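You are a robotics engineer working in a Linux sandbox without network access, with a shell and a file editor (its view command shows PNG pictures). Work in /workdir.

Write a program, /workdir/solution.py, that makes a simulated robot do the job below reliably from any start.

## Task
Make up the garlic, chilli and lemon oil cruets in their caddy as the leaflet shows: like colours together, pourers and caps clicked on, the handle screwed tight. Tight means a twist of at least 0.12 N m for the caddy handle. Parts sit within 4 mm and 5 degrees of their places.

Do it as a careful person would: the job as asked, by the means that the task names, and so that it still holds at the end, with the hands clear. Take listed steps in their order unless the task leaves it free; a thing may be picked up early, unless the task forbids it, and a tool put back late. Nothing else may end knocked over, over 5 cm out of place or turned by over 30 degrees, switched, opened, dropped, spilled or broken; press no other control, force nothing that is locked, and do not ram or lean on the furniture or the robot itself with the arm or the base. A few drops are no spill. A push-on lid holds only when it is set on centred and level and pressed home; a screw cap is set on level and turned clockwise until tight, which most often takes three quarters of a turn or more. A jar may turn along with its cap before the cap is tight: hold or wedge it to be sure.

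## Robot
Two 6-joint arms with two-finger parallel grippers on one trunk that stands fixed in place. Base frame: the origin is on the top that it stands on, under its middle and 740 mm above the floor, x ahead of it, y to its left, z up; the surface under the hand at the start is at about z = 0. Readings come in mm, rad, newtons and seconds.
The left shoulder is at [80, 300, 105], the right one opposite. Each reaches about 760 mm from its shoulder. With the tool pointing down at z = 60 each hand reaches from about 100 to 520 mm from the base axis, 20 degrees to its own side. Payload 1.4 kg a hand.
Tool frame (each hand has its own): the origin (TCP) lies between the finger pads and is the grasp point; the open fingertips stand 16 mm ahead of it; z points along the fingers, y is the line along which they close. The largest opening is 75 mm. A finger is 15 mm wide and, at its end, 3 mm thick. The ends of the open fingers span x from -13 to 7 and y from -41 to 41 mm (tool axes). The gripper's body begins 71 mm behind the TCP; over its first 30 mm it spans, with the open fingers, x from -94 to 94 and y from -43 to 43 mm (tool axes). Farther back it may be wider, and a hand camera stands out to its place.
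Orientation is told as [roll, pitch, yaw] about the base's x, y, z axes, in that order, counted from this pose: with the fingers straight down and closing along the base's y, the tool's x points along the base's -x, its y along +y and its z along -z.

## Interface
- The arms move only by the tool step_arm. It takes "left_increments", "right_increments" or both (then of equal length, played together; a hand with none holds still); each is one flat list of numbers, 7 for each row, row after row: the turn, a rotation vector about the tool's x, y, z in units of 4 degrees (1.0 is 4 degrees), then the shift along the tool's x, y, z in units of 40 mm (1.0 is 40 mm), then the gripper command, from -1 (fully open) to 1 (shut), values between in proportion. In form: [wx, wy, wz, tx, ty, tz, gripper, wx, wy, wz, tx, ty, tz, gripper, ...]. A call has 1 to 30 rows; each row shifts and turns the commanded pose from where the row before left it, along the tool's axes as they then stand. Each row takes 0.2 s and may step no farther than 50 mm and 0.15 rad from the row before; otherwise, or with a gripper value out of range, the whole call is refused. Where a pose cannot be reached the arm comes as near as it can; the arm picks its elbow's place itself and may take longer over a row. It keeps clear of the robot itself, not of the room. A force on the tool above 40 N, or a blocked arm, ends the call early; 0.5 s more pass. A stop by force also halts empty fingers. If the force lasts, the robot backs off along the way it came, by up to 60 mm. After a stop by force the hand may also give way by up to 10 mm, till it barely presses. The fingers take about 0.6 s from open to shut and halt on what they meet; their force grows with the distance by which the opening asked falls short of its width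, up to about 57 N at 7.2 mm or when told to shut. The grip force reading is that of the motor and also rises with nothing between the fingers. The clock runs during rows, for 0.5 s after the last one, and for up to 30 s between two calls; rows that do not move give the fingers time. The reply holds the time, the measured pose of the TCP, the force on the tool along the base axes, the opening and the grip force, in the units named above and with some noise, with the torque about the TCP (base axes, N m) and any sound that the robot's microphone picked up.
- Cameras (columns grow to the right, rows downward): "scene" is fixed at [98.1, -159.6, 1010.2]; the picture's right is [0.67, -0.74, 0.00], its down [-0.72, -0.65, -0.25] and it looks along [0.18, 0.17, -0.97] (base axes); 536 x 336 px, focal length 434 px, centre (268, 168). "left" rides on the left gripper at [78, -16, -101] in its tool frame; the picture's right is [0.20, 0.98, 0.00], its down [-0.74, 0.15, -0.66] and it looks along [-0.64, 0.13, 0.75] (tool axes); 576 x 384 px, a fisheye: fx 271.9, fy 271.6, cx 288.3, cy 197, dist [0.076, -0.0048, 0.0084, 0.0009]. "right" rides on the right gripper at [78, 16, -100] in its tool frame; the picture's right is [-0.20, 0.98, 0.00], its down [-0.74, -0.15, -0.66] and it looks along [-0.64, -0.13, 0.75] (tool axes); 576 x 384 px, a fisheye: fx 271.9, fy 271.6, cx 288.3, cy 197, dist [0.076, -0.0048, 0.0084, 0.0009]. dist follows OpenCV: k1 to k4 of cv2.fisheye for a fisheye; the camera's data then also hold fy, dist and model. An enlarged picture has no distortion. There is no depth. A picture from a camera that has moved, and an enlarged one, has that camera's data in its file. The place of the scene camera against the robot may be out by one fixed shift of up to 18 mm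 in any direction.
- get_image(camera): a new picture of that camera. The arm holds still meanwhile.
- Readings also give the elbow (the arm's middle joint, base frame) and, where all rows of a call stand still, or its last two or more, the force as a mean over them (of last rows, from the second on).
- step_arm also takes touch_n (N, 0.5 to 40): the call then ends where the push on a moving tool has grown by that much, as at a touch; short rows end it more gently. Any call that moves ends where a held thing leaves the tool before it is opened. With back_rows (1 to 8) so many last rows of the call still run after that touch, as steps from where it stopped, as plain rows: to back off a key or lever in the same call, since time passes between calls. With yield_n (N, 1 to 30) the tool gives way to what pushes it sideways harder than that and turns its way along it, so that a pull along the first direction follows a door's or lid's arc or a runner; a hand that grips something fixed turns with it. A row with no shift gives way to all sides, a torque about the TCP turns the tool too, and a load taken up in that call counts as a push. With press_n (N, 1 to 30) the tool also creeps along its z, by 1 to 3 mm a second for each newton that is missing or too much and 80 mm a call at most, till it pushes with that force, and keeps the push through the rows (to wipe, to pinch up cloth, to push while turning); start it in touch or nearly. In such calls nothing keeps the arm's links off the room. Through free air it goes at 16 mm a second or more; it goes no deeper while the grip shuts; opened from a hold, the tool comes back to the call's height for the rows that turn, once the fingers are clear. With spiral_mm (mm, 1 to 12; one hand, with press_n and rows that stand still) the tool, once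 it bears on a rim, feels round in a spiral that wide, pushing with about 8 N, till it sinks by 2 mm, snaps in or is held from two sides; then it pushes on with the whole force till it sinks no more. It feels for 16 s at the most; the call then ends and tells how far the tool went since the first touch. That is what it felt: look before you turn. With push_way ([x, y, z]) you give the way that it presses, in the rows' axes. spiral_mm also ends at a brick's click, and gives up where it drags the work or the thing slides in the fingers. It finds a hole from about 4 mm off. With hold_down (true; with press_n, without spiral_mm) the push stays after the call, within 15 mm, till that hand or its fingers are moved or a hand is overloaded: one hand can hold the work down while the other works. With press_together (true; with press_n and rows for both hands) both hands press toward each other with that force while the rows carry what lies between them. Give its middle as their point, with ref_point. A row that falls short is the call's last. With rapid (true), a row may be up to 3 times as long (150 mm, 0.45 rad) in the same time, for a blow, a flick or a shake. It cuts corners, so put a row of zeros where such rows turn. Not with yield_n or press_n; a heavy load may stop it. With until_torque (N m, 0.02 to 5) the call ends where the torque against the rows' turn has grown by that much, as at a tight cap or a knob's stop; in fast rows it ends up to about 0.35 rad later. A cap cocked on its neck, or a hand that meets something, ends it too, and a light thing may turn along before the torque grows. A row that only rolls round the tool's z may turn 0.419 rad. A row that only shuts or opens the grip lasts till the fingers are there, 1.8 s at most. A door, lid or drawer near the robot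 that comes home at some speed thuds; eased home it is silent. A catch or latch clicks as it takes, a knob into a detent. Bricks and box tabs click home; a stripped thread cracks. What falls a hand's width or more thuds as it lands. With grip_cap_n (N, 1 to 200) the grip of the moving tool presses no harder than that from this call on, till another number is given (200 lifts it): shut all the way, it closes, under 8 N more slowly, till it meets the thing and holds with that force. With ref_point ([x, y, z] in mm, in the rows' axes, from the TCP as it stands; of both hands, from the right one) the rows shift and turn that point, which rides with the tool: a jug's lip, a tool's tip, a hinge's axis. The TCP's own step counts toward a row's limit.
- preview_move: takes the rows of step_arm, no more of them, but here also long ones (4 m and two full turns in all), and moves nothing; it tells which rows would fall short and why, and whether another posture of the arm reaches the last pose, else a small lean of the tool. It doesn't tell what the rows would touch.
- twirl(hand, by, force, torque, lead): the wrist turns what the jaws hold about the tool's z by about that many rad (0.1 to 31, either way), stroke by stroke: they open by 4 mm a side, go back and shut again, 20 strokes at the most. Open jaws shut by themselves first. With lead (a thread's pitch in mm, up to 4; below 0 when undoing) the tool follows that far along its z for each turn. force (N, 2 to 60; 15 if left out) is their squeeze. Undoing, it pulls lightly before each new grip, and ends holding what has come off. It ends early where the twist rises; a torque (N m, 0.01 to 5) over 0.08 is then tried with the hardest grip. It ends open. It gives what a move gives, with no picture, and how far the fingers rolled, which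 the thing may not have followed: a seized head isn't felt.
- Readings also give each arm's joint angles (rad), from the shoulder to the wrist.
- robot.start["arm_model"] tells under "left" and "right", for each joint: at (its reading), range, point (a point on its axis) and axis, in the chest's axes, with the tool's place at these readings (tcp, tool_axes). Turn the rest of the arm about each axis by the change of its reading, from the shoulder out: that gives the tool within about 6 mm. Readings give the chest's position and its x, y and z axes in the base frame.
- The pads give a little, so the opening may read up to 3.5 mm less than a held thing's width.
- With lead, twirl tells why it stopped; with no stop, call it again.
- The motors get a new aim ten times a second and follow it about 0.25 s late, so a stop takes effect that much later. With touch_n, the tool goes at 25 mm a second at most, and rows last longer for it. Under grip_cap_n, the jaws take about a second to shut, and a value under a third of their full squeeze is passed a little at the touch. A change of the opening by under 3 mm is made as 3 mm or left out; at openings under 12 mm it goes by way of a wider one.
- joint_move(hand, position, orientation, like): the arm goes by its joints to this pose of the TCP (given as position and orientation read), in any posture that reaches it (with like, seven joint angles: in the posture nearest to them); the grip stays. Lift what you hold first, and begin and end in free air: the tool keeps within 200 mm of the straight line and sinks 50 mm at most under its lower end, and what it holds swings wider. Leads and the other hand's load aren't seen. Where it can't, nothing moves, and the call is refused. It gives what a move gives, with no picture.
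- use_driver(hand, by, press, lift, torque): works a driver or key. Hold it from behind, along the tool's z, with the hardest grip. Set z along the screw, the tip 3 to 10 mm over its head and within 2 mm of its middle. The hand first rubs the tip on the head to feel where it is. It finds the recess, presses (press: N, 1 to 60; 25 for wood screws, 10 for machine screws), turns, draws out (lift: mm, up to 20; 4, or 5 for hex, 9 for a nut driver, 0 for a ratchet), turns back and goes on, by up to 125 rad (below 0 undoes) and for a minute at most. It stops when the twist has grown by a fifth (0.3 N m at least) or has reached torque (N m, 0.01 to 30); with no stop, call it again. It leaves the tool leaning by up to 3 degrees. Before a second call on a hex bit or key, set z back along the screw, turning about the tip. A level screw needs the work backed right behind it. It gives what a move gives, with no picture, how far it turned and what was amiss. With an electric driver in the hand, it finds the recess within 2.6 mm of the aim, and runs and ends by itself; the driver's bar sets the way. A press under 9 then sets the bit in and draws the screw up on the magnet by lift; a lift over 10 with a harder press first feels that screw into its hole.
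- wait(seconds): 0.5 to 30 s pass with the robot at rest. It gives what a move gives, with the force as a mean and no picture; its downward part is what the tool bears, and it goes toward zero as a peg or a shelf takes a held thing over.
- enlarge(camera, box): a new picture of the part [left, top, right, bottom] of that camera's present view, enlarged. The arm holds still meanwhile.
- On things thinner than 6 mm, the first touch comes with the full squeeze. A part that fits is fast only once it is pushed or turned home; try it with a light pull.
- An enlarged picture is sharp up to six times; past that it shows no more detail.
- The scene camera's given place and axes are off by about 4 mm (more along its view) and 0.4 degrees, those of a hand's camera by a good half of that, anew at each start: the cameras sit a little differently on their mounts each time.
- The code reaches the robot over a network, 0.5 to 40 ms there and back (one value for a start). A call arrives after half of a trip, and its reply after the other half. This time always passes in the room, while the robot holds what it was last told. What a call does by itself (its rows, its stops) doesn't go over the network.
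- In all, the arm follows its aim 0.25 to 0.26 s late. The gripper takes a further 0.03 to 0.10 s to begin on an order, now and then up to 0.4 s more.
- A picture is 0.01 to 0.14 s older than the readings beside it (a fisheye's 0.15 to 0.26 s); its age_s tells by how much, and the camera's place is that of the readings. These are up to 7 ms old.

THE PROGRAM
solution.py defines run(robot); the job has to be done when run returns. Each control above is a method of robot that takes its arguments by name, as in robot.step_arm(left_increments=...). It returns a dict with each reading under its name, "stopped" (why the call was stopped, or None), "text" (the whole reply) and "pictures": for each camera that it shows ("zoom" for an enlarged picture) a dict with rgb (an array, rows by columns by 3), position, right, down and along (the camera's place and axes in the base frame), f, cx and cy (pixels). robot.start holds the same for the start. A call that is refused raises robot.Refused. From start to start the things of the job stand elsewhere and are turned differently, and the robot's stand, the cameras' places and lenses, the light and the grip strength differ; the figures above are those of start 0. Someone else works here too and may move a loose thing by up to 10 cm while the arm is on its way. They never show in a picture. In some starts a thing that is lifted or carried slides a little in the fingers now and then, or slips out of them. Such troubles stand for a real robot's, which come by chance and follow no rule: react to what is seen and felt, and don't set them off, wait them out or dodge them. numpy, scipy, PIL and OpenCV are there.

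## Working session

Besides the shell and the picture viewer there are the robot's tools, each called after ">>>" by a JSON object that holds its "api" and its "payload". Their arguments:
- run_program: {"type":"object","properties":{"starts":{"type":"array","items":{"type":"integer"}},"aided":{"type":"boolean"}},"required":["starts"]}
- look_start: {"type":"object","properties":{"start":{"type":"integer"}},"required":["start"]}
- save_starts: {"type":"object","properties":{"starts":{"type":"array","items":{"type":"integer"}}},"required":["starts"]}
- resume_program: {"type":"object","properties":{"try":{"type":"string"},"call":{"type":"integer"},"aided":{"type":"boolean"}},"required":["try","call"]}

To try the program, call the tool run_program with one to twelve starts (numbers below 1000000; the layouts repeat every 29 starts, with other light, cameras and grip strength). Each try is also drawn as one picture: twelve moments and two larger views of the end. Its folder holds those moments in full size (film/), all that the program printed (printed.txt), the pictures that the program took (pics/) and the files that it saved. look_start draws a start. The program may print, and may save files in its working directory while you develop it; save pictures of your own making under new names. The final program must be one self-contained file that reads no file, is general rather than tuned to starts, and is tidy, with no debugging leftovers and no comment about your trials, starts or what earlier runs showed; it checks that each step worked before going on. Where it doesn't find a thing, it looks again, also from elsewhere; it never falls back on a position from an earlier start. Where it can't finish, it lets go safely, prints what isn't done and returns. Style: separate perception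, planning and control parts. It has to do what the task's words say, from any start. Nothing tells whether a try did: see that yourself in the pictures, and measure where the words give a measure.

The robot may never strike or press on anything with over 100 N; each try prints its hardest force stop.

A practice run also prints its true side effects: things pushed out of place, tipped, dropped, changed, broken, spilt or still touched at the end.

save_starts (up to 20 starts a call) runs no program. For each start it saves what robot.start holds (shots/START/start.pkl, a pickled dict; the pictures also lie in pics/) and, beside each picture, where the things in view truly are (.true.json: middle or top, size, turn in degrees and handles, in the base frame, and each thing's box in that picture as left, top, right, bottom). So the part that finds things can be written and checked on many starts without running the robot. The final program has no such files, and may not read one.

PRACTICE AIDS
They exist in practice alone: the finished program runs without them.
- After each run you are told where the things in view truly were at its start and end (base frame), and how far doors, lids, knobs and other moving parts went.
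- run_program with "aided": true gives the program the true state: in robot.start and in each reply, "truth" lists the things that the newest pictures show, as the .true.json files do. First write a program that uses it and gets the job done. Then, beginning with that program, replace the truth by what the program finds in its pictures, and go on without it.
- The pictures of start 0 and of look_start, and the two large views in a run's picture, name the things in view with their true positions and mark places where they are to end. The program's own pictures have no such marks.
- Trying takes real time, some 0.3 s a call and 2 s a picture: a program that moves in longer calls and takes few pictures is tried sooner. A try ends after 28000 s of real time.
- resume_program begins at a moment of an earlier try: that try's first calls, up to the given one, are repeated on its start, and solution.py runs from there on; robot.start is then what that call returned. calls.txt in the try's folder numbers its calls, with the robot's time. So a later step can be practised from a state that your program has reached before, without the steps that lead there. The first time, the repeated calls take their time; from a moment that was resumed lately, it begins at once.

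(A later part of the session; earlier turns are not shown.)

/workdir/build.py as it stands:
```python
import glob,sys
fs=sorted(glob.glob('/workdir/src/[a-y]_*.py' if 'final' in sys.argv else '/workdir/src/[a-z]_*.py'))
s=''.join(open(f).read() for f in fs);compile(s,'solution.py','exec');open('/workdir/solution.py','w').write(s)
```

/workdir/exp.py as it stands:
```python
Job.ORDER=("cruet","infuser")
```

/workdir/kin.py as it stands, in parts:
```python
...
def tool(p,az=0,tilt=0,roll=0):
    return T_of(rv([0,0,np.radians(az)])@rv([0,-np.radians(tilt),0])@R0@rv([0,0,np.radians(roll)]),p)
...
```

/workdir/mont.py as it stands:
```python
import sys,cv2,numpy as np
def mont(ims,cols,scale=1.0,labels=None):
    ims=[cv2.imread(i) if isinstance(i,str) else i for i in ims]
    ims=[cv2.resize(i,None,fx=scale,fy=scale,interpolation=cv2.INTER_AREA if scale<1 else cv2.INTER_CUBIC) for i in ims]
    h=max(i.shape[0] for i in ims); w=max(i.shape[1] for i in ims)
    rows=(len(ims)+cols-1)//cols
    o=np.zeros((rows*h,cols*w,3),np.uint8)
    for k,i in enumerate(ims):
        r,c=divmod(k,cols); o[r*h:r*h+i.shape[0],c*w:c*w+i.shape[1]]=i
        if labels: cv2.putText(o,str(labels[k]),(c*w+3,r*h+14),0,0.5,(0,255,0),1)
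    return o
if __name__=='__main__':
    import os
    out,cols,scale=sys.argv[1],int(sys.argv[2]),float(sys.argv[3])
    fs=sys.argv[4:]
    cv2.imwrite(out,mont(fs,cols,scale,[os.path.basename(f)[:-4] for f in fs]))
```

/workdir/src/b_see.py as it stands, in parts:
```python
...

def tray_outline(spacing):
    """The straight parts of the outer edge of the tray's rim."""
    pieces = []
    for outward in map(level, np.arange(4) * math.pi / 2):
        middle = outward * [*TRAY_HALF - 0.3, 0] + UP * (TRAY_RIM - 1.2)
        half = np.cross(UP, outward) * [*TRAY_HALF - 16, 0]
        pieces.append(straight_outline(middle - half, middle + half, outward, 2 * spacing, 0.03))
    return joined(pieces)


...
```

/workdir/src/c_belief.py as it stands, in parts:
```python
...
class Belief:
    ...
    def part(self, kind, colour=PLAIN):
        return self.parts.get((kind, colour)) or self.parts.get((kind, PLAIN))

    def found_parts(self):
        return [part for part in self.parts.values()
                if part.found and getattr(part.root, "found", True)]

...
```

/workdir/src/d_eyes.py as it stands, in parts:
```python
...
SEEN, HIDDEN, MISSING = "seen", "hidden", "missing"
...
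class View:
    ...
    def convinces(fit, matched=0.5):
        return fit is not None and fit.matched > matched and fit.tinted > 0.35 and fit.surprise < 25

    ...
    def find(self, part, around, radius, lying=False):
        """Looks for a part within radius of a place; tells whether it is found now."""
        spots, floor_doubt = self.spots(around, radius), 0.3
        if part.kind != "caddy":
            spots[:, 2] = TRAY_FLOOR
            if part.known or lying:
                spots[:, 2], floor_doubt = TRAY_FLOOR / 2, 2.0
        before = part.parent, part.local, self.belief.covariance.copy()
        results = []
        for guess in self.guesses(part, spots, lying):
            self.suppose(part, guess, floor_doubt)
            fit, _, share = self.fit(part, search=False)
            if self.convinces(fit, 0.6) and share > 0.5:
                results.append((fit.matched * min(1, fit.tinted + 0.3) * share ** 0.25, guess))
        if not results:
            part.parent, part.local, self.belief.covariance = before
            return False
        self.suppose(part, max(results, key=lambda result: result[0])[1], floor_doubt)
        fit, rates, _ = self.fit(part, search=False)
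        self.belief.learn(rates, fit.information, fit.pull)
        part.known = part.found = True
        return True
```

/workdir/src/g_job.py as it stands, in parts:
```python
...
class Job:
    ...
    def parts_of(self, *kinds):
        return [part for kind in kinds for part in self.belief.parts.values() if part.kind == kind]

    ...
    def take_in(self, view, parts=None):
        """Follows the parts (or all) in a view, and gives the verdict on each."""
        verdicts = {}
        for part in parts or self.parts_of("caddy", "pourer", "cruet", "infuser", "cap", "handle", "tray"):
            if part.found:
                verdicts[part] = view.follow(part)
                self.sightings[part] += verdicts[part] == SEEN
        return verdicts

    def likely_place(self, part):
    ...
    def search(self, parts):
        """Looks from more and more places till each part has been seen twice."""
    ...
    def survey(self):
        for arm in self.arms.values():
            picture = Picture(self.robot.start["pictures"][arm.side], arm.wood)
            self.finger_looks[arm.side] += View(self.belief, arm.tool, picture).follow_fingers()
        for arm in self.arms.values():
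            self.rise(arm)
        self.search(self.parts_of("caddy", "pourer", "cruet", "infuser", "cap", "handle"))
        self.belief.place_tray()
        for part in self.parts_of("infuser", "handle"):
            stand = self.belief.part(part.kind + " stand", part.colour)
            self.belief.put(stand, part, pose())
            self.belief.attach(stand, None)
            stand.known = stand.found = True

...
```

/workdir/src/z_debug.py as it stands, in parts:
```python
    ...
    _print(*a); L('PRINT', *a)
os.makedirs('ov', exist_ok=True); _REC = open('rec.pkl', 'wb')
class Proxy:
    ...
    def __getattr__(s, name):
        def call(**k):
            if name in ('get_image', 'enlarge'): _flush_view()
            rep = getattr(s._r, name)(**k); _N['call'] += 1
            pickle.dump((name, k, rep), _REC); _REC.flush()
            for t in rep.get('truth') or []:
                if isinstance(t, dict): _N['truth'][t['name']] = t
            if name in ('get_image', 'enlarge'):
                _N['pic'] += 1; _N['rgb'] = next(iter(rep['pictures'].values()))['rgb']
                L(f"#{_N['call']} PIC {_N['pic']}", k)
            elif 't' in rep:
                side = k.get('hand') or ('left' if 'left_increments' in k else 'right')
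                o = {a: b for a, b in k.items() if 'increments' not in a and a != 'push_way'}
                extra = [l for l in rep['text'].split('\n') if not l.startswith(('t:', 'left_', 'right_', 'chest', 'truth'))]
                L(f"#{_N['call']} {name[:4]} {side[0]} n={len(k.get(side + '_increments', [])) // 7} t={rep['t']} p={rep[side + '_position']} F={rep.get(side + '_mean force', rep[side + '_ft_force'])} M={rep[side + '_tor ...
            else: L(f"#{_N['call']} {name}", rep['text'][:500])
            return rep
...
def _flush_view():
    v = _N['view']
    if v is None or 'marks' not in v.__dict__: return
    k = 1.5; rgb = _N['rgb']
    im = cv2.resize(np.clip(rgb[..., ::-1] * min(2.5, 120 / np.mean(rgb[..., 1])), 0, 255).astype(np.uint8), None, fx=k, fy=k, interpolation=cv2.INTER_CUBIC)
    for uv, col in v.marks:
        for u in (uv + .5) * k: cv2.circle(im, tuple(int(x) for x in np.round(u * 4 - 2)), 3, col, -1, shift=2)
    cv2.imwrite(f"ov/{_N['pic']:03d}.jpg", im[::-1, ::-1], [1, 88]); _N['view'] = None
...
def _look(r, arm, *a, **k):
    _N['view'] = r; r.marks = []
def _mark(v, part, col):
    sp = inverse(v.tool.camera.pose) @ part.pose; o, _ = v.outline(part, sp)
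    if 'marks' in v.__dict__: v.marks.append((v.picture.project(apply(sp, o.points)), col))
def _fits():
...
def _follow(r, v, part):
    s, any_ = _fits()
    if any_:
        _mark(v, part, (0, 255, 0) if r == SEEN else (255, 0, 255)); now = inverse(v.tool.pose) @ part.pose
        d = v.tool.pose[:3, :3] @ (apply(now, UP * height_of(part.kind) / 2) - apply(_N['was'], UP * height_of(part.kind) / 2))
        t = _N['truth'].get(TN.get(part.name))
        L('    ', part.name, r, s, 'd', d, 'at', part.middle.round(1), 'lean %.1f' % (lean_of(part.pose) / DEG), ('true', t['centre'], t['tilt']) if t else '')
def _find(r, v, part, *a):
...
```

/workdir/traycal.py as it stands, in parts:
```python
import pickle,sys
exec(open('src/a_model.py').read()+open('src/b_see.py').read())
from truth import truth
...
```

```bash
cd /workdir && cut -c1-230 runs/010_start1/log.txt | head -120; python3 mont.py view/a.png 3 0.65 runs/010_start1/ov/00*.jpg
```

```text
#1 step l n=11 t=3.0 p=[399.8, 297.7, 273.8] F=[2.3, -1.2, 2.1] M=[-0.02, 0.03, 0.04] w=75.0   left joints allow a turn about the tool's z of: [2.094, -2.094]
#2 step r n=11 t=5.7 p=[399.3, -296.0, 274.5] F=[1.3, 0.2, 0.1] M=[0.03, 0.01, -0.02] w=75.0   right joints allow a turn about the tool's z of: [2.094, -2.094]
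== search [''] cpu 1
#3 step r n=10 t=8.9 p=[231.5, -384.0, 301.4] F=[0.7, 0.0, -0.2] M=[-0.03, -0.02, -0.03] w=75.0   right joints allow a turn about the tool's z of: [2.269, -2.269]
#4 step l n=20 t=13.5 p=[165.6, 22.7, 291.4] F=[0.2, 0.3, -0.3] M=[0.01, 0.0, -0.04] w=75.0   left joints allow a turn about the tool's z of: [2.443, -1.745]
#5 PIC 1 {'camera': 'left'}
    FIND caddy () True m0.84 t0.95 s0 v0.53; m0.84 t0.95 s0 v0.53; m0.48 t0.00 s0 v0.79; m0.48 t0.00 s0 v0.79; m0.76 t0.91 s0 v0.54; m0.84 t0.95 s0 v0.53; [249.5 132.5  15. ]
    FIND white pourer () True m0.91 t1.18 s0 v1.00; m0.38 t1.41 s0 v1.00; m0.38 t1.32 s0 v1.00; m0.32 t1.39 s0 v1.00; m0.91 t1.18 s0 v1.00; [ 309.1 -108.7   33. ]
    FIND red pourer () True m0.91 t0.90 s0 v1.00; m0.91 t0.89 s0 v1.00; m0.92 t0.89 s0 v1.00; m0.40 t0.38 s0 v1.00; m0.92 t0.89 s0 v1.00; [ 308.4 -188.9   33. ]
    FIND yellow pourer () True m0.89 t0.72 s0 v1.00; m0.33 t0.63 s0 v1.00; m0.89 t0.72 s0 v1.00; [308.6 -31.6  33. ]
    FIND white cruet () True m0.49 t1.21 s0 v0.97; m0.42 t1.25 s0 v1.00; m0.61 t1.06 s0 v0.95; m0.42 t1.07 s0 v1.00; m0.61 t1.06 s0 v0.95; [ 423.5 -212.1   61.5]
    FIND red cruet () False m0.38 t0.31 s0 v0.92; m0.26 t0.36 s0 v1.00; 
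    FIND white infuser () True m0.52 t1.59 s0 v1.00; m0.80 t1.27 s0 v1.00; m0.43 t1.50 s0 v1.00; m0.50 t1.13 s0 v0.73; m0.80 t1.27 s0 v1.00; [ 388.  -186.5   53.5]
    FIND red infuser () True m0.79 t0.77 s0 v1.00; m0.48 t0.78 s0 v1.00; m0.51 t0.89 s0 v1.00; m0.48 t0.71 s0 v1.00; m0.79 t0.77 s0 v1.00; [386.6 -34.3  53.5]
    FIND yellow infuser () False m0.52 t0.89 s0 v1.00; m0.44 t0.61 s0 v1.00; m0.57 t0.85 s0 v0.37; 
    FIND white cap () True -(0.24) m0.79 t1.40 s0 v1.00; -(0.08) m0.79 t1.40 s0 v1.00; [242.9 -39.5  15. ]
    FIND red cap () True m0.98 t1.00 s0 v1.00; -(0.20) -(0.17) m0.98 t1.00 s0 v1.00; [ 242.8 -110.2   15. ]
    FIND yellow cap () False m0.55 t0.70 s0 v1.00; m0.53 t1.00 s0 v0.65; 
    FIND yellow cap (True,) True m0.69 t0.96 s0 v1.00; m0.73 t0.98 s0 v1.00; m0.74 t0.96 s0 v1.00; m0.77 t0.98 s1 v1.00; m0.77 t1.00 s0 v0.54; m0.77 t0.98 s1 v1.00; [ 247.8 -157.2    9.8]
    FIND handle () False m0.44 t1.00 s0 v0.74; m0.39 t1.00 s0 v0.84; m0.36 t1.00 s0 v0.87; m0.36 t1.00 s0 v0.88; 
#6 step l n=30 t=24.3 p=[311.2, -2.2, 312.8] F=[0.2, 1.1, -0.6] M=[0.01, 0.02, -0.02] w=75.0   left joints allow a turn about the tool's z of: [0.0, -1.396]
#7 PIC 2 {'camera': 'left'}
     caddy seen m0.81 t0.67 s0 v0.99; d [ 2.9  -1.33  1.  ] at [249.3 133.6  15. ] lean 0.0 ('true', [251.0, 138.0, 15.0], 0)
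     white pourer seen m0.89 t1.27 s1 v1.00; d [-0.14  0.93 -1.72] at [ 311. -109.   33.] lean 0.0 ('true', [312.0, -105.0, 33.0], 0)
     red pourer seen m0.96 t0.88 s0 v1.00; d [-0.19 -0.23 -0.48] at [ 312.1 -187.7   33. ] lean 0.0 ('true', [312.0, -183.0, 33.0], 0)
     yellow pourer seen m0.82 t0.72 s0 v0.77; d [-0.11  0.01 -0.27] at [311.9 -29.8  33. ] lean 0.0 ('true', [312.0, -27.0, 33.0], 0)
     white cruet missing m0.20 t0.11 s0 v0.74; m0.23 t0.15 s3 v0.66; d [0. 0. 0.] at [ 427.7 -210.3   61.5] lean 0.0 ('true', [258.0, 337.0, 62.0], 0)
     white infuser seen m0.84 t1.38 s0 v1.00; d [-0.6   0.94  0.7 ] at [ 390.4 -184.1   53.5] lean 0.0 ('true', [390.0, -180.0, 54.0], 0)
     red infuser seen m0.75 t0.81 s1 v1.00; d [ 1.06 -0.41 -0.49] at [389.8 -35.6  53.4] lean 0.0 ('true', [390.0, -30.0, 54.0], 0)
     white cap seen m0.64 t1.34 s1 v0.44; m0.84 t1.36 s0 v0.44; d [-1.66  1.05 -0.03] at [244.  -39.1  15. ] lean 0.1 ('true', [246.0, -35.0, 15.0], 0)
     red cap seen m0.97 t1.00 s0 v1.00; d [-0.08  0.06  0.11] at [ 245.6 -110.5   15. ] lean 0.0 ('true', [246.0, -105.0, 15.0], 0)
     yellow cap seen m0.89 t0.97 s1 v1.00; d [-1.54  2.7   0.61] at [ 242.7 -159.5   10.4] lean 90.0 ('true', [248.0, -149.0, 12.0], 90)
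    FIND white cruet (True,) False m0.40 t0.97 s0 v0.84; m0.46 t0.57 s0 v0.86; m0.49 t0.75 s0 v0.95; m0.45 t0.72 s0 v0.94; m0.37 t0.96 s0 v0.95; 
    FIND yellow cruet () False m0.33 t0.39 s0 v1.00; m0.38 t0.31 s0 v1.00; 
    FIND yellow infuser () True m0.83 t0.82 s0 v1.00; m0.44 t0.08 s0 v1.00; m0.38 t0.59 s0 v1.00; m0.83 t0.82 s0 v1.00; [ 386.3 -116.8   53.5]
#8 step l n=30 t=35.8 p=[257.5, 373.6, 304.6] F=[0.4, 0.1, 0.6] M=[0.04, -0.01, 0.01] w=75.0   left joints allow a turn about the tool's z of: [1.92, -2.618]
#9 step l n=9 t=38.1 p=[230.6, 383.7, 302.6] F=[1.0, -0.2, 0.0] M=[0.01, -0.02, -0.01] w=75.0   left joints allow a turn about the tool's z of: [2.269, -2.443]
#10 step r n=15 t=41.8 p=[114.9, -116.5, 314.0] F=[0.4, -0.3, 0.6] M=[0.03, 0.0, 0.07] w=75.0   right joints allow a turn about the tool's z of: [1.222, -3.491]
#11 PIC 3 {'camera': 'right'}
     caddy seen m0.84 t1.00 s2 v1.00; d [ 1.73 19.54 13.56] at [249.9 129.8  15. ] lean 0.0 ('true', [251.0, 138.0, 15.0], 0)
     white pourer seen m0.90 t1.40 s0 v1.00; d [-0.02  0.83 -1.65] at [ 307.9 -114.8   33. ] lean 0.0 ('true', [312.0, -105.0, 33.0], 0)
     red pourer seen m0.94 t0.92 s1 v1.00; d [ 0.77  0.32 -0.42] at [ 307.2 -193.4   33. ] lean 0.0 ('true', [312.0, -183.0, 33.0], 0)
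     yellow pourer seen m0.89 t0.78 s0 v1.00; d [-0.11 -0.14 -0.15] at [309.2 -36.4  33. ] lean 0.0 ('true', [312.0, -27.0, 33.0], 0)
     white infuser seen m0.75 t1.57 s1 v0.91; d [ 0.24  0.65 -0.11] at [ 385.6 -191.2   53.6] lean 0.0 ('true', [390.0, -180.0, 54.0], 0)
     red infuser seen m0.82 t0.78 s0 v1.00; d [ 0.25  0.05 -0.53] at [387.4 -39.9  53.3] lean 0.0 ('true', [390.0, -30.0, 54.0], 0)
     white cap seen m0.77 t1.75 s4 v1.00; d [ 0.91 -1.04 -0.2 ] at [242.1 -42.4  15.2] lean 0.0 ('true', [246.0, -35.0, 15.0], 0)
     red cap seen m0.98 t1.00 s0 v1.00; d [ 0.06 -0.16 -0.25] at [ 242.6 -113.1   15. ] lean 0.0 ('true', [246.0, -105.0, 15.0], 0)
     yellow cap seen m0.72 t0.94 s0 v1.00; d [0.09 0.4  0.7 ] at [ 244.3 -156.4   11.8] lean 90.0 ('true', [248.0, -149.0, 12.0], 90)
    FIND white cruet () False m0.23 t1.57 s0 v1.00; m0.29 t1.50 s0 v1.00; m0.59 t1.41 s0 v0.44; 
    FIND white cruet (True,) False m0.46 t1.13 s0 v0.74; m0.44 t1.32 s0 v0.75; m0.50 t0.43 s0 v0.31; m0.35 t1.66 s0 v1.00; m0.49 t1.29 s0 v0.73; 
    FIND red cruet () True m0.70 t0.54 s0 v1.00; m0.34 t0.26 s0 v1.00; m0.71 t0.55 s0 v1.00; m0.71 t0.55 s0 v1.00; [368.2 327.8  61.5]
    FIND yellow cruet () True m0.68 t0.89 s0 v1.00; m0.68 t0.89 s0 v1.00; m0.68 t0.89 s0 v1.00; [279.8 429.3  61.5]
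    FIND handle () True m0.82 t1.00 s0 v1.00; m0.82 t1.00 s0 v1.00; m0.81 t1.00 s0 v1.00; m0.71 t1.00 s0 v1.00; m0.82 t1.00 s0 v1.00; [381.1 419.3 114. ]
#12 step r n=15 t=51.5 p=[238.5, -385.3, 300.8] F=[0.0, 0.4, 1.0] M=[0.02, 0.01, -0.01] w=75.0   right joints allow a turn about the tool's z of: [2.269, -2.269]
#13 step l n=11 t=54.4 p=[187.4, 193.3, 212.2] F=[0.3, -0.1, 0.3] M=[-0.05, 0.0, -0.01] w=75.0   left joints allow a turn about the tool's z of: [1.92, -1.571]
#14 PIC 4 {'camera': 'left'}
     caddy seen m0.81 t0.94 s1 v0.94; d [-0.44  2.86 -0.46] at [249.5 132.   15.1] lean 0.0 ('true', [251.0, 138.0, 15.0], 0)
     white pourer seen m0.87 t1.14 s0 v1.00; d [-0.27 -0.02 -0.55] at [ 309.  -112.4   32.9] lean 0.1 ('true', [312.0, -105.0, 33.0], 0)
     red pourer seen m0.90 t0.90 s0 v1.00; d [ 0.18 -0.06 -0.35] at [ 308.4 -191.1   32.9] lean 0.0 ('true', [312.0, -183.0, 33.0], 0)
     yellow pourer seen m0.82 t0.69 s0 v1.00; d [ 0.02 -0.   -0.03] at [309.5 -34.2  33. ] lean 0.0 ('true', [312.0, -27.0, 33.0], 0)
     red cruet seen m0.73 t0.56 s1 v0.94; d [0.85 1.82 0.25] at [369.2 329.5  61.5] lean 0.0 ('true', [370.0, 337.0, 62.0], 0)
     yellow cruet seen m0.78 t0.83 s2 v1.00; d [ 0.63 -1.58 -0.22] at [281.1 428.9  61.6] lean 0.0 ('true', [280.0, 435.0, 62.0], 0)
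     white infuser seen m0.79 t1.36 s0 v1.00; d [ 0.18  0.04 -0.03] at [ 386.9 -189.    53.6] lean 0.0 ('true', [390.0, -180.0, 54.0], 0)
     red infuser seen m0.79 t0.71 s0 v0.56; d [ 0.2   0.09 -0.19] at [388.  -37.7  53.2] lean 0.0 ('true', [390.0, -30.0, 54.0], 0)
     yellow infuser seen m0.77 t0.83 s0 v1.00; d [ 0.07 -0.02 -0.16] at [ 387.7 -113.3   53.4] lean 0.0 ('true', [390.0, -105.0, 54.0], 0)
     white cap seen m0.81 t1.35 s1 v1.00; d [0.3  0.02 0.16] at [242.6 -41.   15.4] lean 0.0 ('true', [246.0, -35.0, 15.0], 0)
     red cap seen m0.97 t1.00 s0 v1.00; d [ 0.03 -0.03  0.09] at [ 242.7 -111.7   15. ] lean 0.0 ('true', [246.0, -105.0, 15.0], 0)
     yellow cap seen m0.61 t0.75 s0 v1.00; m0.67 t0.89 s0 v1.00; d [0.03 0.01 0.25] at [ 244.5 -155.7   12.1] lean 90.0 ('true', [248.0, -149.0, 12.0], 90)
     handle seen m0.83 t1.00 s3 v0.95; d [ 3.59  6.89 -0.22] at [387.5 429.  113.9] lean 0.0 ('true', [385.0, 435.0, 114.0], 0)
    FIND white cruet (True,) False m0.49 t1.28 s0 v0.57; m0.32 t0.76 s0 v0.98; m0.27 t0.97 s0 v1.00; m0.33 t1.14 s0 v1.00; m0.53 t1.20 s0 v0.56; 
#15 step l n=11 t=62.2 p=[229.6, 383.7, 301.8] F=[0.2, -0.5, -0.4] M=[0.03, 0.03, 0.03] w=75.0   left joints allow a turn about the tool's z of: [2.269, -2.269]
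#16 step r n=11 t=65.1 p=[211.9, -180.2, 215.6] F=[0.1, -0.2, 0.7] M=[0.01, 0.05, 0.0] w=75.0   right joints allow a turn about the tool's z of: [1.396, -3.142]
#17 PIC 5 {'camera': 'right'}
     caddy seen m0.84 t0.92 s2 v0.67; d [1.89 1.48 2.26] at [250.  132.6  15.2] lean 0.1 ('true', [251.0, 138.0, 15.0], 0)
     white pourer seen m0.90 t1.34 s3 v1.00; d [1.44 1.75 0.02] at [ 309.7 -111.6   33. ] lean 0.1 ('true', [312.0, -105.0, 33.0], 0)
     red pourer seen m0.90 t0.92 s0 v1.00; d [ 0.1   0.04 -0.01] at [ 309.4 -190.1   32.9] lean 0.0 ('true', [312.0, -183.0, 33.0], 0)
     yellow pourer seen m0.86 t0.78 s0 v1.00; d [-0.06  0.04  0.13] at [310.2 -33.2  33. ] lean 0.1 ('true', [312.0, -27.0, 33.0], 0)
     red cruet seen m0.68 t0.59 s0 v0.26; m0.72 t0.58 s0 v0.26; d [ 0.47 -0.01  0.03] at [370.4 330.9  61.5] lean 0.0 ('true', [370.0, 337.0, 62.0], 0)
     white infuser seen m0.75 t1.61 s1 v1.00; d [-0.28  0.1   0.49] at [ 387.5 -187.7   53.7] lean 0.0 ('true', [390.0, -180.0, 54.0], 0)
     red infuser seen m0.79 t0.80 s0 v1.00; d [-0.08 -0.01  0.17] at [388.3 -36.7  53.3] lean 0.0 ('true', [390.0, -30.0, 54.0], 0)
     yellow infuser seen m0.77 t0.80 s0 v0.93; d [-0.07  0.12  0.16] at [ 387.9 -112.    53.5] lean 0.0 ('true', [390.0, -105.0, 54.0], 0)
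     white cap seen m0.84 t1.68 s1 v0.72; d [ 0.35 -0.09 -0.31] at [243.2 -40.5  15.3] lean 0.0 ('true', [246.0, -35.0, 15.0], 0)
     red cap seen m0.97 t1.00 s2 v0.64; d [-0.3   0.11  0.04] at [ 243.2 -110.9   14.9] lean 0.0 ('true', [246.0, -105.0, 15.0], 0)
     yellow cap seen m0.87 t1.00 s1 v0.63; d [-0.15  0.18  0.09] at [ 244.7 -155.    12.2] lean 90.0 ('true', [248.0, -149.0, 12.0], 90)
    FIND white cruet () False m0.27 t0.93 s0 v0.97; m0.56 t1.30 s0 v0.88; 
    FIND white cruet (True,) False m0.54 t0.83 s0 v0.65; m0.39 t0.66 s0 v0.68; m0.34 t0.87 s0 v0.91; m0.40 t0.79 s0 v0.77; m0.45 t0.91 s0 v0.71; 
#18 step r n=13 t=74.0 p=[322.8, -144.2, 172.1] F=[-1.3, -2.1, -1.3] M=[-0.02, -0.05, -0.03] w=75.0   right joints allow a turn about the tool's z of: [2.269, -1.92]
#19 PIC 6 {'camera': 'right'}
     caddy seen m0.84 t0.87 s1 v0.49; d [-3.61  0.52  4.03] at [250.  133.   15.1] lean 0.1 ('true', [251.0, 138.0, 15.0], 0)
     white pourer seen m0.84 t1.05 s1 v1.00; d [ 0.2   1.27 -0.43] at [ 309.8 -111.1   33. ] lean 0.1 ('true', [312.0, -105.0, 33.0], 0)
     red pourer seen m0.83 t0.91 s2 v1.00; d [-0.56 -0.38  1.64] at [ 309.9 -189.2   33. ] lean 0.0 ('true', [312.0, -183.0, 33.0], 0)
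     yellow pourer seen m0.84 t0.78 s0 v0.92; d [0.05 0.05 0.21] at [310.5 -32.5  33. ] lean 0.1 ('true', [312.0, -27.0, 33.0], 0)
     red cruet seen m0.86 t0.76 s1 v0.42; d [ 0.59  0.04 -0.3 ] at [369.9 331.9  61.4] lean 0.0 ('true', [370.0, 337.0, 62.0], 0)
     yellow cruet seen m0.43 t0.86 s0 v0.19; m0.51 t0.78 s1 v0.19; d [-0.72 -3.49 -0.21] at [279.6 427.3  61.5] lean 0.1 ('true', [280.0, 435.0, 62.0], 0)
     white infuser seen m0.69 t1.52 s2 v1.00; m0.72 t1.51 s0 v1.00; d [-0.06  0.23  0.77] at [ 388.6 -186.2   53.7] lean 0.0 ('true', [390.0, -180.0, 54.0], 0)
     red infuser seen m0.71 t0.78 s1 v0.67; m0.73 t0.79 s0 v0.67; d [-0.11  0.07  0.46] at [389.  -35.5  53.3] lean 0.0 ('true', [390.0, -30.0, 54.0], 0)
     yellow infuser seen m0.73 t0.80 s0 v1.00; d [0.04 0.03 0.11] at [ 389.1 -110.7   53.5] lean 0.0 ('true', [390.0, -105.0, 54.0], 0)
     white cap seen m0.87 t1.26 s2 v1.00; d [ 0.25 -0.1  -0.46] at [244.  -40.1  15.1] lean 0.1 ('true', [246.0, -35.0, 15.0], 0)
     red cap seen m0.70 t1.00 s0 v1.00; m0.73 t1.00 s0 v1.00; d [-0.08  0.05  0.06] at [ 244.1 -110.4   15. ] lean 0.0 ('true', [246.0, -105.0, 15.0], 0)
     yellow cap seen m0.77 t0.99 s1 v1.00; d [ 0.13  0.14 -0.13] at [ 245.8 -154.2   12.4] lean 90.0 ('true', [248.0, -149.0, 12.0], 90)
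    FIND white cruet () False m0.41 t1.28 s0 v1.00; m0.43 t1.43 s0 v0.92; 
    FIND white cruet (True,) False m0.33 t1.33 s0 v0.53; m0.47 t0.95 s0 v0.56; m0.36 t1.36 s0 v0.56; m0.37 t1.01 s0 v0.68; m0.43 t1.26 s0 v0.63; 
#20 step r n=20 t=84.4 p=[162.8, -372.6, 194.2] F=[0.2, -0.4, 0.7] M=[0.02, -0.01, -0.01] w=75.0   right joints allow a turn about the tool's z of: [1.396, -2.094]
#21 PIC 7 {'camera': 'right'}
     white pourer seen m0.78 t0.99 s2 v0.64; d [-3.16 -1.62 -4.1 ] at [ 309.9 -110.6   32.9] lean 0.0 ('true', [312.0, -105.0, 33.0], 0)
     red pourer seen m0.90 t0.90 s2 v1.00; d [-0.04  1.04 -0.98] at [ 310.  -188.3   33.1] lean 0.0 ('true', [312.0, -183.0, 33.0], 0)
     white infuser seen m0.74 t1.40 s2 v1.00; d [ 0.67  0.62 -1.03] at [ 389.  -185.3   53.6] lean 0.0 ('true', [390.0, -180.0, 54.0], 0)
     yellow infuser seen m0.79 t0.83 s2 v0.89; d [ 0.28  0.26 -0.54] at [ 389.7 -109.5   53.3] lean 0.0 ('true', [390.0, -105.0, 54.0], 0)
    FIND white cruet () False m0.35 t0.66 s0 v0.71; m0.30 t0.88 s0 v0.75; m0.50 t0.81 s0 v1.00; m0.47 t1.04 s0 v1.00; 
    FIND white cruet (True,) False m0.33 t0.35 s0 v0.96; m0.47 t0.64 s0 v0.68; m0.45 t0.89 s0 v0.75; m0.38 t0.85 s0 v0.74; m0.51 t0.44 s0 v0.49; 
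#22 step r n=18 t=92.5 p=[141.0, -52.3, 235.8] F=[-0.1, -0.5, -1.1] M=[0.02, 0.02, 0.0] w=75.0   right joints allow a turn about the tool's z of: [0.873, -3.491]
#23 PIC 8 {'camera': 'right'}
     caddy seen m0.86 t1.00 s2 v0.88; d [-1.58  4.71  4.83] at [250.  134.5  15.2] lean 0.1 ('true', [251.0, 138.0, 15.0], 0)
     white pourer seen m0.87 t1.23 s0 v1.00; d [-0.15 -0.16  0.17] at [ 310.8 -109.4   33. ] lean 0.0 ('true', [312.0, -105.0, 33.0], 0)
     yellow pourer seen m0.88 t0.74 s0 v1.00; d [-0.02  0.01 -0.06] at [311.  -31.1  33. ] lean 0.1 ('true', [312.0, -27.0, 33.0], 0)
     red cruet seen m0.67 t0.53 s0 v1.00; m0.69 t0.56 s0 v1.00; d [ 0.1  -0.01 -0.05] at [369.3 333.4  61.4] lean 0.0 ('true', [370.0, 337.0, 62.0], 0)
     yellow cruet seen m0.70 t0.88 s0 v1.00; m0.69 t0.87 s0 v1.00; d [0.68 1.16 0.14] at [279.2 431.1  61.5] lean 0.2 ('true', [280.0, 435.0, 62.0], 0)
     red infuser seen m0.72 t0.58 s0 v0.33; m0.74 t0.56 s0 v0.30; d [ 0.01 -0.05 -0.02] at [389.3 -34.2  53.2] lean 0.0 ('true', [390.0, -30.0, 54.0], 0)
     white cap seen m0.60 t1.70 s0 v1.00; m0.60 t1.69 s0 v1.00; d [-0.03 -0.02 -0.01] at [244.5 -38.8  15.1] lean 0.1 ('true', [246.0, -35.0, 15.0], 0)
     red cap seen m0.95 t1.00 s0 v1.00; d [ 0.01 -0.01 -0.04] at [ 244.7 -109.2   15. ] lean 0.0 ('true', [246.0, -105.0, 15.0], 0)
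```

View /workdir/view/a.png

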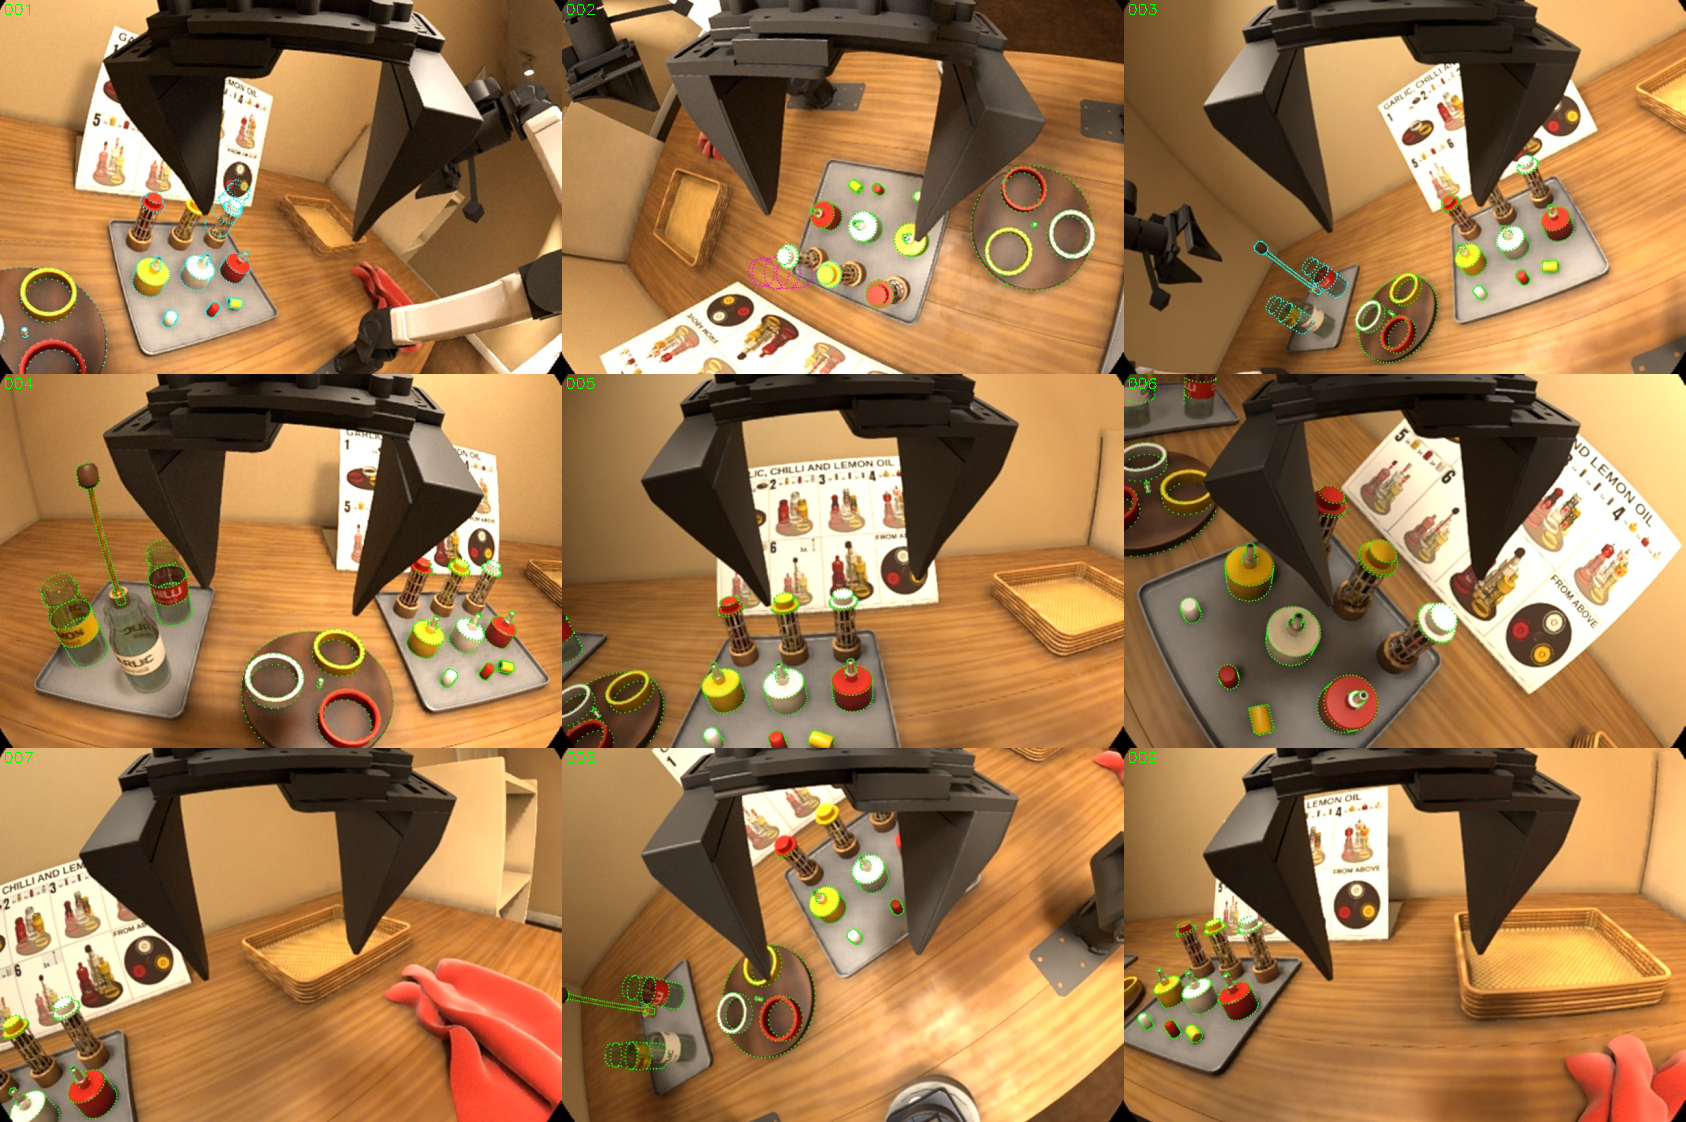

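```bash
cd /workdir && python3 - <<'EOF'
s=open('src/d_eyes.py').read()
s=s.replace("        part.known = part.found = True\n        return True","        part.found = True\n        return True").replace("self.convinces(fit, 0.6) and share > 0.5","self.convinces(fit, 0.63) and share > 0.5")
open('src/d_eyes.py','w').write(s)
s=open('src/g_job.py').read()
s=s.replace('''                self.sightings[part] += verdicts[part] == SEEN
''','''                self.sightings[part] += verdicts[part] == SEEN
                part.known |= self.sightings[part] >= 2
''')
s=s.replace('''self.search(self.parts_of("caddy", "pourer", "cruet", "infuser", "cap", "handle"))''','''self.search(self.parts_of("caddy", "pourer", "infuser", "cruet", "cap", "handle"))''')
open('src/g_job.py','w').write(s)
s=open('src/z_debug.py').read()
s=s.replace('''    k = 1.5; rgb''','''    pickle.dump((_N['pic'], v.snap()), _SNAP); _SNAP.flush()
    k = 1.5; rgb''')
s=s.replace("_REC = open('rec.pkl', 'wb')","_REC = open('rec.pkl', 'wb'); _SNAP = open('snap.pkl', 'wb')")
s=s.replace('''    _N['view'] = r; r.marks = []
''','''    _N['view'] = r; r.marks = []; r.state = None
    def keep():
        r.state = dict(side=arm.side, camera=r.tool.camera.pose, tool=r.tool.pose, reading=r.tool.reading, opening=r.tool.opening, wood=arm.wood, parts={p.name: p.pose for p in r.belief.found_parts()})
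    keep(); r.keep = keep; r.snap = lambda: r.state
''')
s=s.replace('''    if 'marks' in v.__dict__: v.marks.append(''','''    if 'marks' in v.__dict__: v.keep(); v.marks.append(''')
s=s.replace("l.startswith(('t:', 'left_', 'right_', 'chest', 'truth'))","l.startswith(('t:', 'left', 'right', 'chest', 'truth'))")
s=s.replace("('true', t['centre'], t['tilt']) if t else '')","'true %s %s' % (np.round(t['centre']).astype(int), t['tilt']) if t else '')")
open('src/z_debug.py','w').write(s)
EOF
cat >> dev.py <<'EOF'
def stream(f):
    with open(f,'rb') as h:
        while True:
            try: yield pickle.load(h)
            except Exception: return
def load(run):
    """pics[n] = raw picture dict, snaps[n] = belief after picture n"""
    run=sorted(glob.glob(f'/workdir/runs/{run}*'))[0]
    pics={};n=0
    for name,k,rep in stream(run+'/rec.pkl'):
        if name in('get_image','enlarge'): n+=1;pics[n]=next(iter(rep['pictures'].values()))
    return pics,dict(stream(run+'/snap.pkl'))
EOF
python3 build.py
```

```text
(no output)
```

>>> {"api": "run_program", "payload": {"starts": [1], "aided": true}}

```text
start 1: the program ran to its end; ended at 64 s after 20 calls; force stops 0; side effects: none; picture: runs/011_start1/film.png
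truly, at the start (base frame, mm): cruet caddy middle [251.0, 138.0, 15.0], turned -3.0 degrees; garlic oil cruet middle [258.0, 337.0, 62.0], turned -90.0 degrees; garlic infuser middle [390.0, -180.0, 54.0], turned -90.0 degrees; chilli oil cruet middle [370.0, 337.0, 62.0], turned -90.0 degrees; chilli infuser middle [390.0, -30.0, 54.0], turned -90.0 degrees; lemon oil cruet middle [280.0, 435.0, 62.0], turned -90.0 degrees; lemon infuser middle [390.0, -105.0, 54.0], turned -90.0 degrees; white pourer middle [312.0, -105.0, 33.0], turned -90.0 degrees; white spout cap middle [246.0, -35.0, 15.0], turned -90.0 degrees; red pourer middle [312.0, -183.0, 33.0], turned -90.0 degrees; red spout cap middle [246.0, -105.0, 15.0], turned -90.0 degrees; yellow pourer middle [312.0, -27.0, 33.0], turned -90.0 degrees; yellow spout cap middle [248.0, -149.0, 12.0], turned -61.0 degrees; caddy handle middle [385.0, 435.0, 114.0], turned -90.0 degrees; cruet tray middle [320.0, 385.0, 13.0], turned -90.0 degrees; pourer tray middle [320.0, -105.0, 13.0], turned -90.0 degrees
truly, at the end (base frame, mm): cruet caddy middle [251.0, 138.0, 15.0], turned -3.0 degrees; garlic oil cruet middle [258.0, 337.0, 62.0], turned -90.0 degrees; garlic infuser middle [390.0, -180.0, 54.0], turned -90.0 degrees; chilli oil cruet middle [370.0, 337.0, 62.0], turned -90.0 degrees; chilli infuser middle [390.0, -30.0, 54.0], turned -90.0 degrees; lemon oil cruet middle [280.0, 435.0, 62.0], turned -90.0 degrees; lemon infuser middle [390.0, -105.0, 54.0], turned -90.0 degrees; white pourer middle [312.0, -105.0, 33.0], turned -90.0 degrees; white spout cap middle [246.0, -35.0, 15.0], turned -90.0 degrees; red pourer middle [312.0, -183.0, 33.0], turned -90.0 degrees; red spout cap middle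 [246.0, -105.0, 15.0], turned -90.0 degrees; yellow pourer middle [312.0, -27.0, 33.0], turned -90.0 degrees; yellow spout cap middle [248.0, -149.0, 12.0], turned -61.0 degrees; caddy handle middle [385.0, 435.0, 114.0], turned -90.0 degrees; cruet tray middle [320.0, 385.0, 13.0], turned -90.0 degrees; dishcloth middle [114.0, -603.0, 13.0], its own corners [[255.0, -570.0, 1.0], [194.0, -715.0, 1.0], [-2.0, -598.0, 1.0], [50.0, -442.0, 1.0]], 41% lying open
solution.py:515: RuntimeWarning: divide by zero encountered in scalar divide
  count = int(norm(b - a) / spacing) + 1
10, in follow
    fit, rates, share = self.fit(part)
                        ~~~~~~~~^^^^^^
  File "solution.py", line 2032, in g
    r = f(*a, **k)
  File "solution.py", line 987, in fit
    outline, share = self.outline(part, seen_pose)
                     ~~~~~~~~~~~~^^^^^^^^^^^^^^^^^
  File "solution.py", line 977, in outline
    whole = own_outline(part.kind, part.colour, eye, spacing)
  File "solution.py", line 545, in own_outline
    return tray_outline(spacing)
  File "solution.py", line 538, in tray_outline
    pieces.append(straight_outline(middle - half, middle + half, outward, 2 * spacing, 0.03))
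                  ~~~~~~~~~~~~~~~~^^^^^^^^^^^^^^^^^^^^^^^^^^^^^^^^^^^^^^^^^^^^^^^^^^^^^^^^^^
  File "solution.py", line 515, in straight_outline
    count = int(norm(b - a) / spacing) + 1
            ~~~^^^^^^^^^^^^^^^^^^^^^^^
OverflowError: cannot convert float infinity to integer

calls 20 pics 8 cpu 16
```

```bash
cd /workdir && python3 - <<'EOF'
s=open('src/b_see.py').read()
s=s.replace("def tray_outline(spacing):","def tray_outline():").replace("outward, 2 * spacing, 0.03)","outward, 4, 0.03)").replace("return tray_outline(spacing)","return tray_outline()")
open('src/b_see.py','w').write(s)
EOF
python3 build.py; wc -l src/*
```

```text
  322 src/a_model.py
  364 src/b_see.py
  248 src/c_belief.py
  224 src/d_eyes.py
  372 src/e_plan.py
  134 src/f_control.py
  318 src/g_job.py
   98 src/z_debug.py
 2080 total
```

>>> {"api": "run_program", "payload": {"starts": [1], "aided": true}}

```text
start 1: the program ran to its end; ended at 88 s after 49 calls; force stops 0; side effects: oc garlic is still touched; picture: runs/012_start1/film.png
truly, at the start (base frame, mm): cruet caddy middle [251.0, 138.0, 15.0], turned -3.0 degrees; garlic oil cruet middle [258.0, 337.0, 62.0], turned -90.0 degrees; garlic infuser middle [390.0, -180.0, 54.0], turned -90.0 degrees; chilli oil cruet middle [370.0, 337.0, 62.0], turned -90.0 degrees; chilli infuser middle [390.0, -30.0, 54.0], turned -90.0 degrees; lemon oil cruet middle [280.0, 435.0, 62.0], turned -90.0 degrees; lemon infuser middle [390.0, -105.0, 54.0], turned -90.0 degrees; white pourer middle [312.0, -105.0, 33.0], turned -90.0 degrees; white spout cap middle [246.0, -35.0, 15.0], turned -90.0 degrees; red pourer middle [312.0, -183.0, 33.0], turned -90.0 degrees; red spout cap middle [246.0, -105.0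, 15.0], turned -90.0 degrees; yellow pourer middle [312.0, -27.0, 33.0], turned -90.0 degrees; yellow spout cap middle [248.0, -149.0, 12.0], turned -61.0 degrees; caddy handle middle [385.0, 435.0, 114.0], turned -90.0 degrees; cruet tray middle [320.0, 385.0, 13.0], turned -90.0 degrees; pourer tray middle [320.0, -105.0, 13.0], turned -90.0 degrees
truly, at the end (base frame, mm): cruet caddy middle [251.0, 138.0, 15.0], turned -3.0 degrees; garlic oil cruet middle [253.0, 190.0, 112.0], turned -153.0 degrees; garlic infuser middle [390.0, -180.0, 54.0], turned -90.0 degrees; chilli oil cruet middle [370.0, 337.0, 62.0], turned -90.0 degrees; chilli infuser middle [390.0, -30.0, 54.0], turned -90.0 degrees; lemon oil cruet middle [280.0, 435.0, 62.0], turned -90.0 degrees; lemon infuser middle [390.0, -105.0, 54.0], turned -90.0 degrees; white pourer middle [312.0, -105.0, 33.0], turned -90.0 degrees; white spout cap middle [246.0, -35.0, 15.0], turned -90.0 degrees; red pourer middle [312.0, -183.0, 33.0], turned -90.0 degrees; red spout cap middle [246.0, -105.0, 15.0], turned -90.0 degrees; yellow pourer middle [312.0, -27.0, 33.0], turned -90.0 degrees; yellow spout cap middle [248.0, -149.0, 12.0], turned -61.0 degrees; caddy handle middle [385.0, 435.0, 114.0], turned -90.0 degrees; cruet tray middle [320.0, 385.0, 13.0], turned -90.0 degrees; pourer tray middle [320.0, -105.0, 13.0], turned -90.0 degrees
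Trying again: the white cruet is not seen in the fingers
Trying again: the white cruet is not seen in the fingers
Trying again: the white cruet is not seen in the fingers
Trying again: the white cruet is not seen in the fingers
Trying again: the white cruet is not seen in the fingers
Trying again: the white cruet is not seen in the fingers
Trying again: the white cruet is not seen in the fingers
Trying again: the white cruet is not seen in the fingers
Not done: the white cruet is not in its place
calls 49 pics 18 cpu 16
```

```bash
cd /workdir && sed -n '/== pick/,$p' runs/012_start1/log.txt | cut -c1-200 | head -36; python3 mont.py view/a.png 4 0.5 runs/012_start1/ov/0{08,09,10,11}.jpg
```

```text
== pick ['white cruet'] cpu 12
PLAN white cruet ('left', 'cost 0.0 tilt 20 open 68')
#19 step l n=12 t=60.6 p=[258.7, 334.3, 152.2] F=[1.0, -0.5, 0.8] M=[0.0, -0.01, 0.03] w=68.0   
#20 PIC 8 {'camera': 'left', 'box': [198, 0, 394, 196]}
     white cruet seen m0.83 t0.66 s3 v1.00; d [-1.63  1.83  0.61] at [254.7 336.5  61.6] lean 0.0 true [258 337  62] 0
#21 step l n=2 t=61.8 p=[255.3, 337.4, 153.2] F=[-0.7, 0.1, -0.2] M=[-0.02, -0.05, -0.05] w=68.0   
#22 step l n=6 t=63.5 p=[254.2, 337.4, 95.2] F=[0.3, 0.5, 1.0] M=[0.0, -0.02, 0.02] w=68.0   
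#23 step l n=2 t=64.4 p=[255.0, 337.4, 93.3] F=[-2.7, -0.7, -1.1] M=[0.01, 0.0, 0.04] w=68.0   
#24 PIC 9 {'camera': 'left', 'box': [150, 12, 412, 274]}
     white cruet seen m0.80 t0.54 s1 v1.00; d [-1.06  0.03 -0.35] at [254.6 336.5  61.6] lean 0.1 true [258 337  62] 0
#25 step l n=3 t=66.1 p=[256.1, 336.1, 75.7] F=[-0.7, 0.3, 0.3] M=[-0.01, -0.03, -0.03] w=68.0 {'touch_n': 12}  
#26 step l n=2 t=67.0 p=[256.2, 335.9, 74.8] F=[0.1, 0.6, 0.6] M=[0.01, 0.01, -0.03] w=68.0   
#27 step l n=2 t=68.0 p=[255.7, 336.9, 74.7] F=[-0.3, -0.3, 1.1] M=[0.01, 0.01, 0.0] w=68.0   
#28 PIC 10 {'camera': 'left', 'box': [139, 25, 422, 308]}
     white cruet seen m0.80 t0.54 s2 v0.96; d [-0.39  0.57  0.25] at [254.5 336.5  61.6] lean 0.1 true [258 337  62] 0
#29 step l n=2 t=69.1 p=[255.1, 337.9, 74.0] F=[1.0, -1.0, -0.1] M=[0.01, -0.03, 0.0] w=68.0   
#30 step l n=2 t=70.0 p=[255.4, 337.8, 74.2] F=[0.4, 0.4, -0.5] M=[0.0, 0.01, -0.02] w=68.0   
#31 step l n=2 t=71.0 p=[255.2, 337.1, 74.5] F=[0.6, -0.4, -0.7] M=[-0.01, -0.01, 0.01] w=68.0   
== grip ['', 'white cruet'] cpu 13
#32 step l n=3 t=72.3 p=[254.9, 337.6, 74.7] F=[0.83, -0.34, 0.06] M=[0.02, 0.0, -0.02] w=51.4   
#33 step l n=4 t=73.7 p=[252.9, 336.3, 100.3] F=[-1.3, 0.8, -3.8] M=[0.03, 0.0, -0.03] w=51.4   
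== deliver ['white cruet'] cpu 13
#34 step l n=15 t=77.3 p=[251.6, 192.4, 127.8] F=[-1.5, 1.4, -3.9] M=[-0.04, -0.04, 0.03] w=51.4   
#35 PIC 11 {'camera': 'left', 'box': [143, 0, 424, 281]}
     caddy seen m0.79 t0.46 s2 v0.74; d [-1.86 -0.17  0.18] at [247.8 136.8  15.2] lean 0.1 true [251 138  15] 0
     white cruet missing m0.84 t0.23 s0 v0.85; m0.84 t0.23 s0 v0.85; d [0. 0. 0.] at [251.4 192.8 114.6] lean 0.9 true [254 194 114] 1
PRINT Trying again: the white cruet is not seen in the fingers
== deliver ['white cruet'] cpu 14
#36 step l n=3 t=78.8 p=[252.5, 188.8, 126.6] F=[-0.1, 0.0, -1.1] M=[-0.01, -0.02, 0.01] w=51.4   
#37 PIC 12 {'camera': 'left', 'box': [141, 0, 427, 286]}
     caddy seen m0.78 t0.43 s2 v0.77; d [ 0.96 -0.43  0.39] at [247.8 136.8  15.2] lean 0.1 true [251 138  15] 0
     white cruet missing m0.84 t0.20 s0 v0.85; m0.84 t0.20 s0 v0.85; d [0. 0. 0.] at [251.7 189.  113.2] lean 0.4 true [255 190 113] 1
PRINT Trying again: the white cruet is not seen in the fingers
== deliver ['white cruet'] cpu 14
#38 step l n=3 t=80.3 p=[251.0, 188.5, 125.3] F=[0.3, -0.2, -0.6] M=[0.03, 0.0, -0.02] w=51.4   
#39 PIC 13 {'camera': 'left', 'box': [143, 0, 424, 281]}
```

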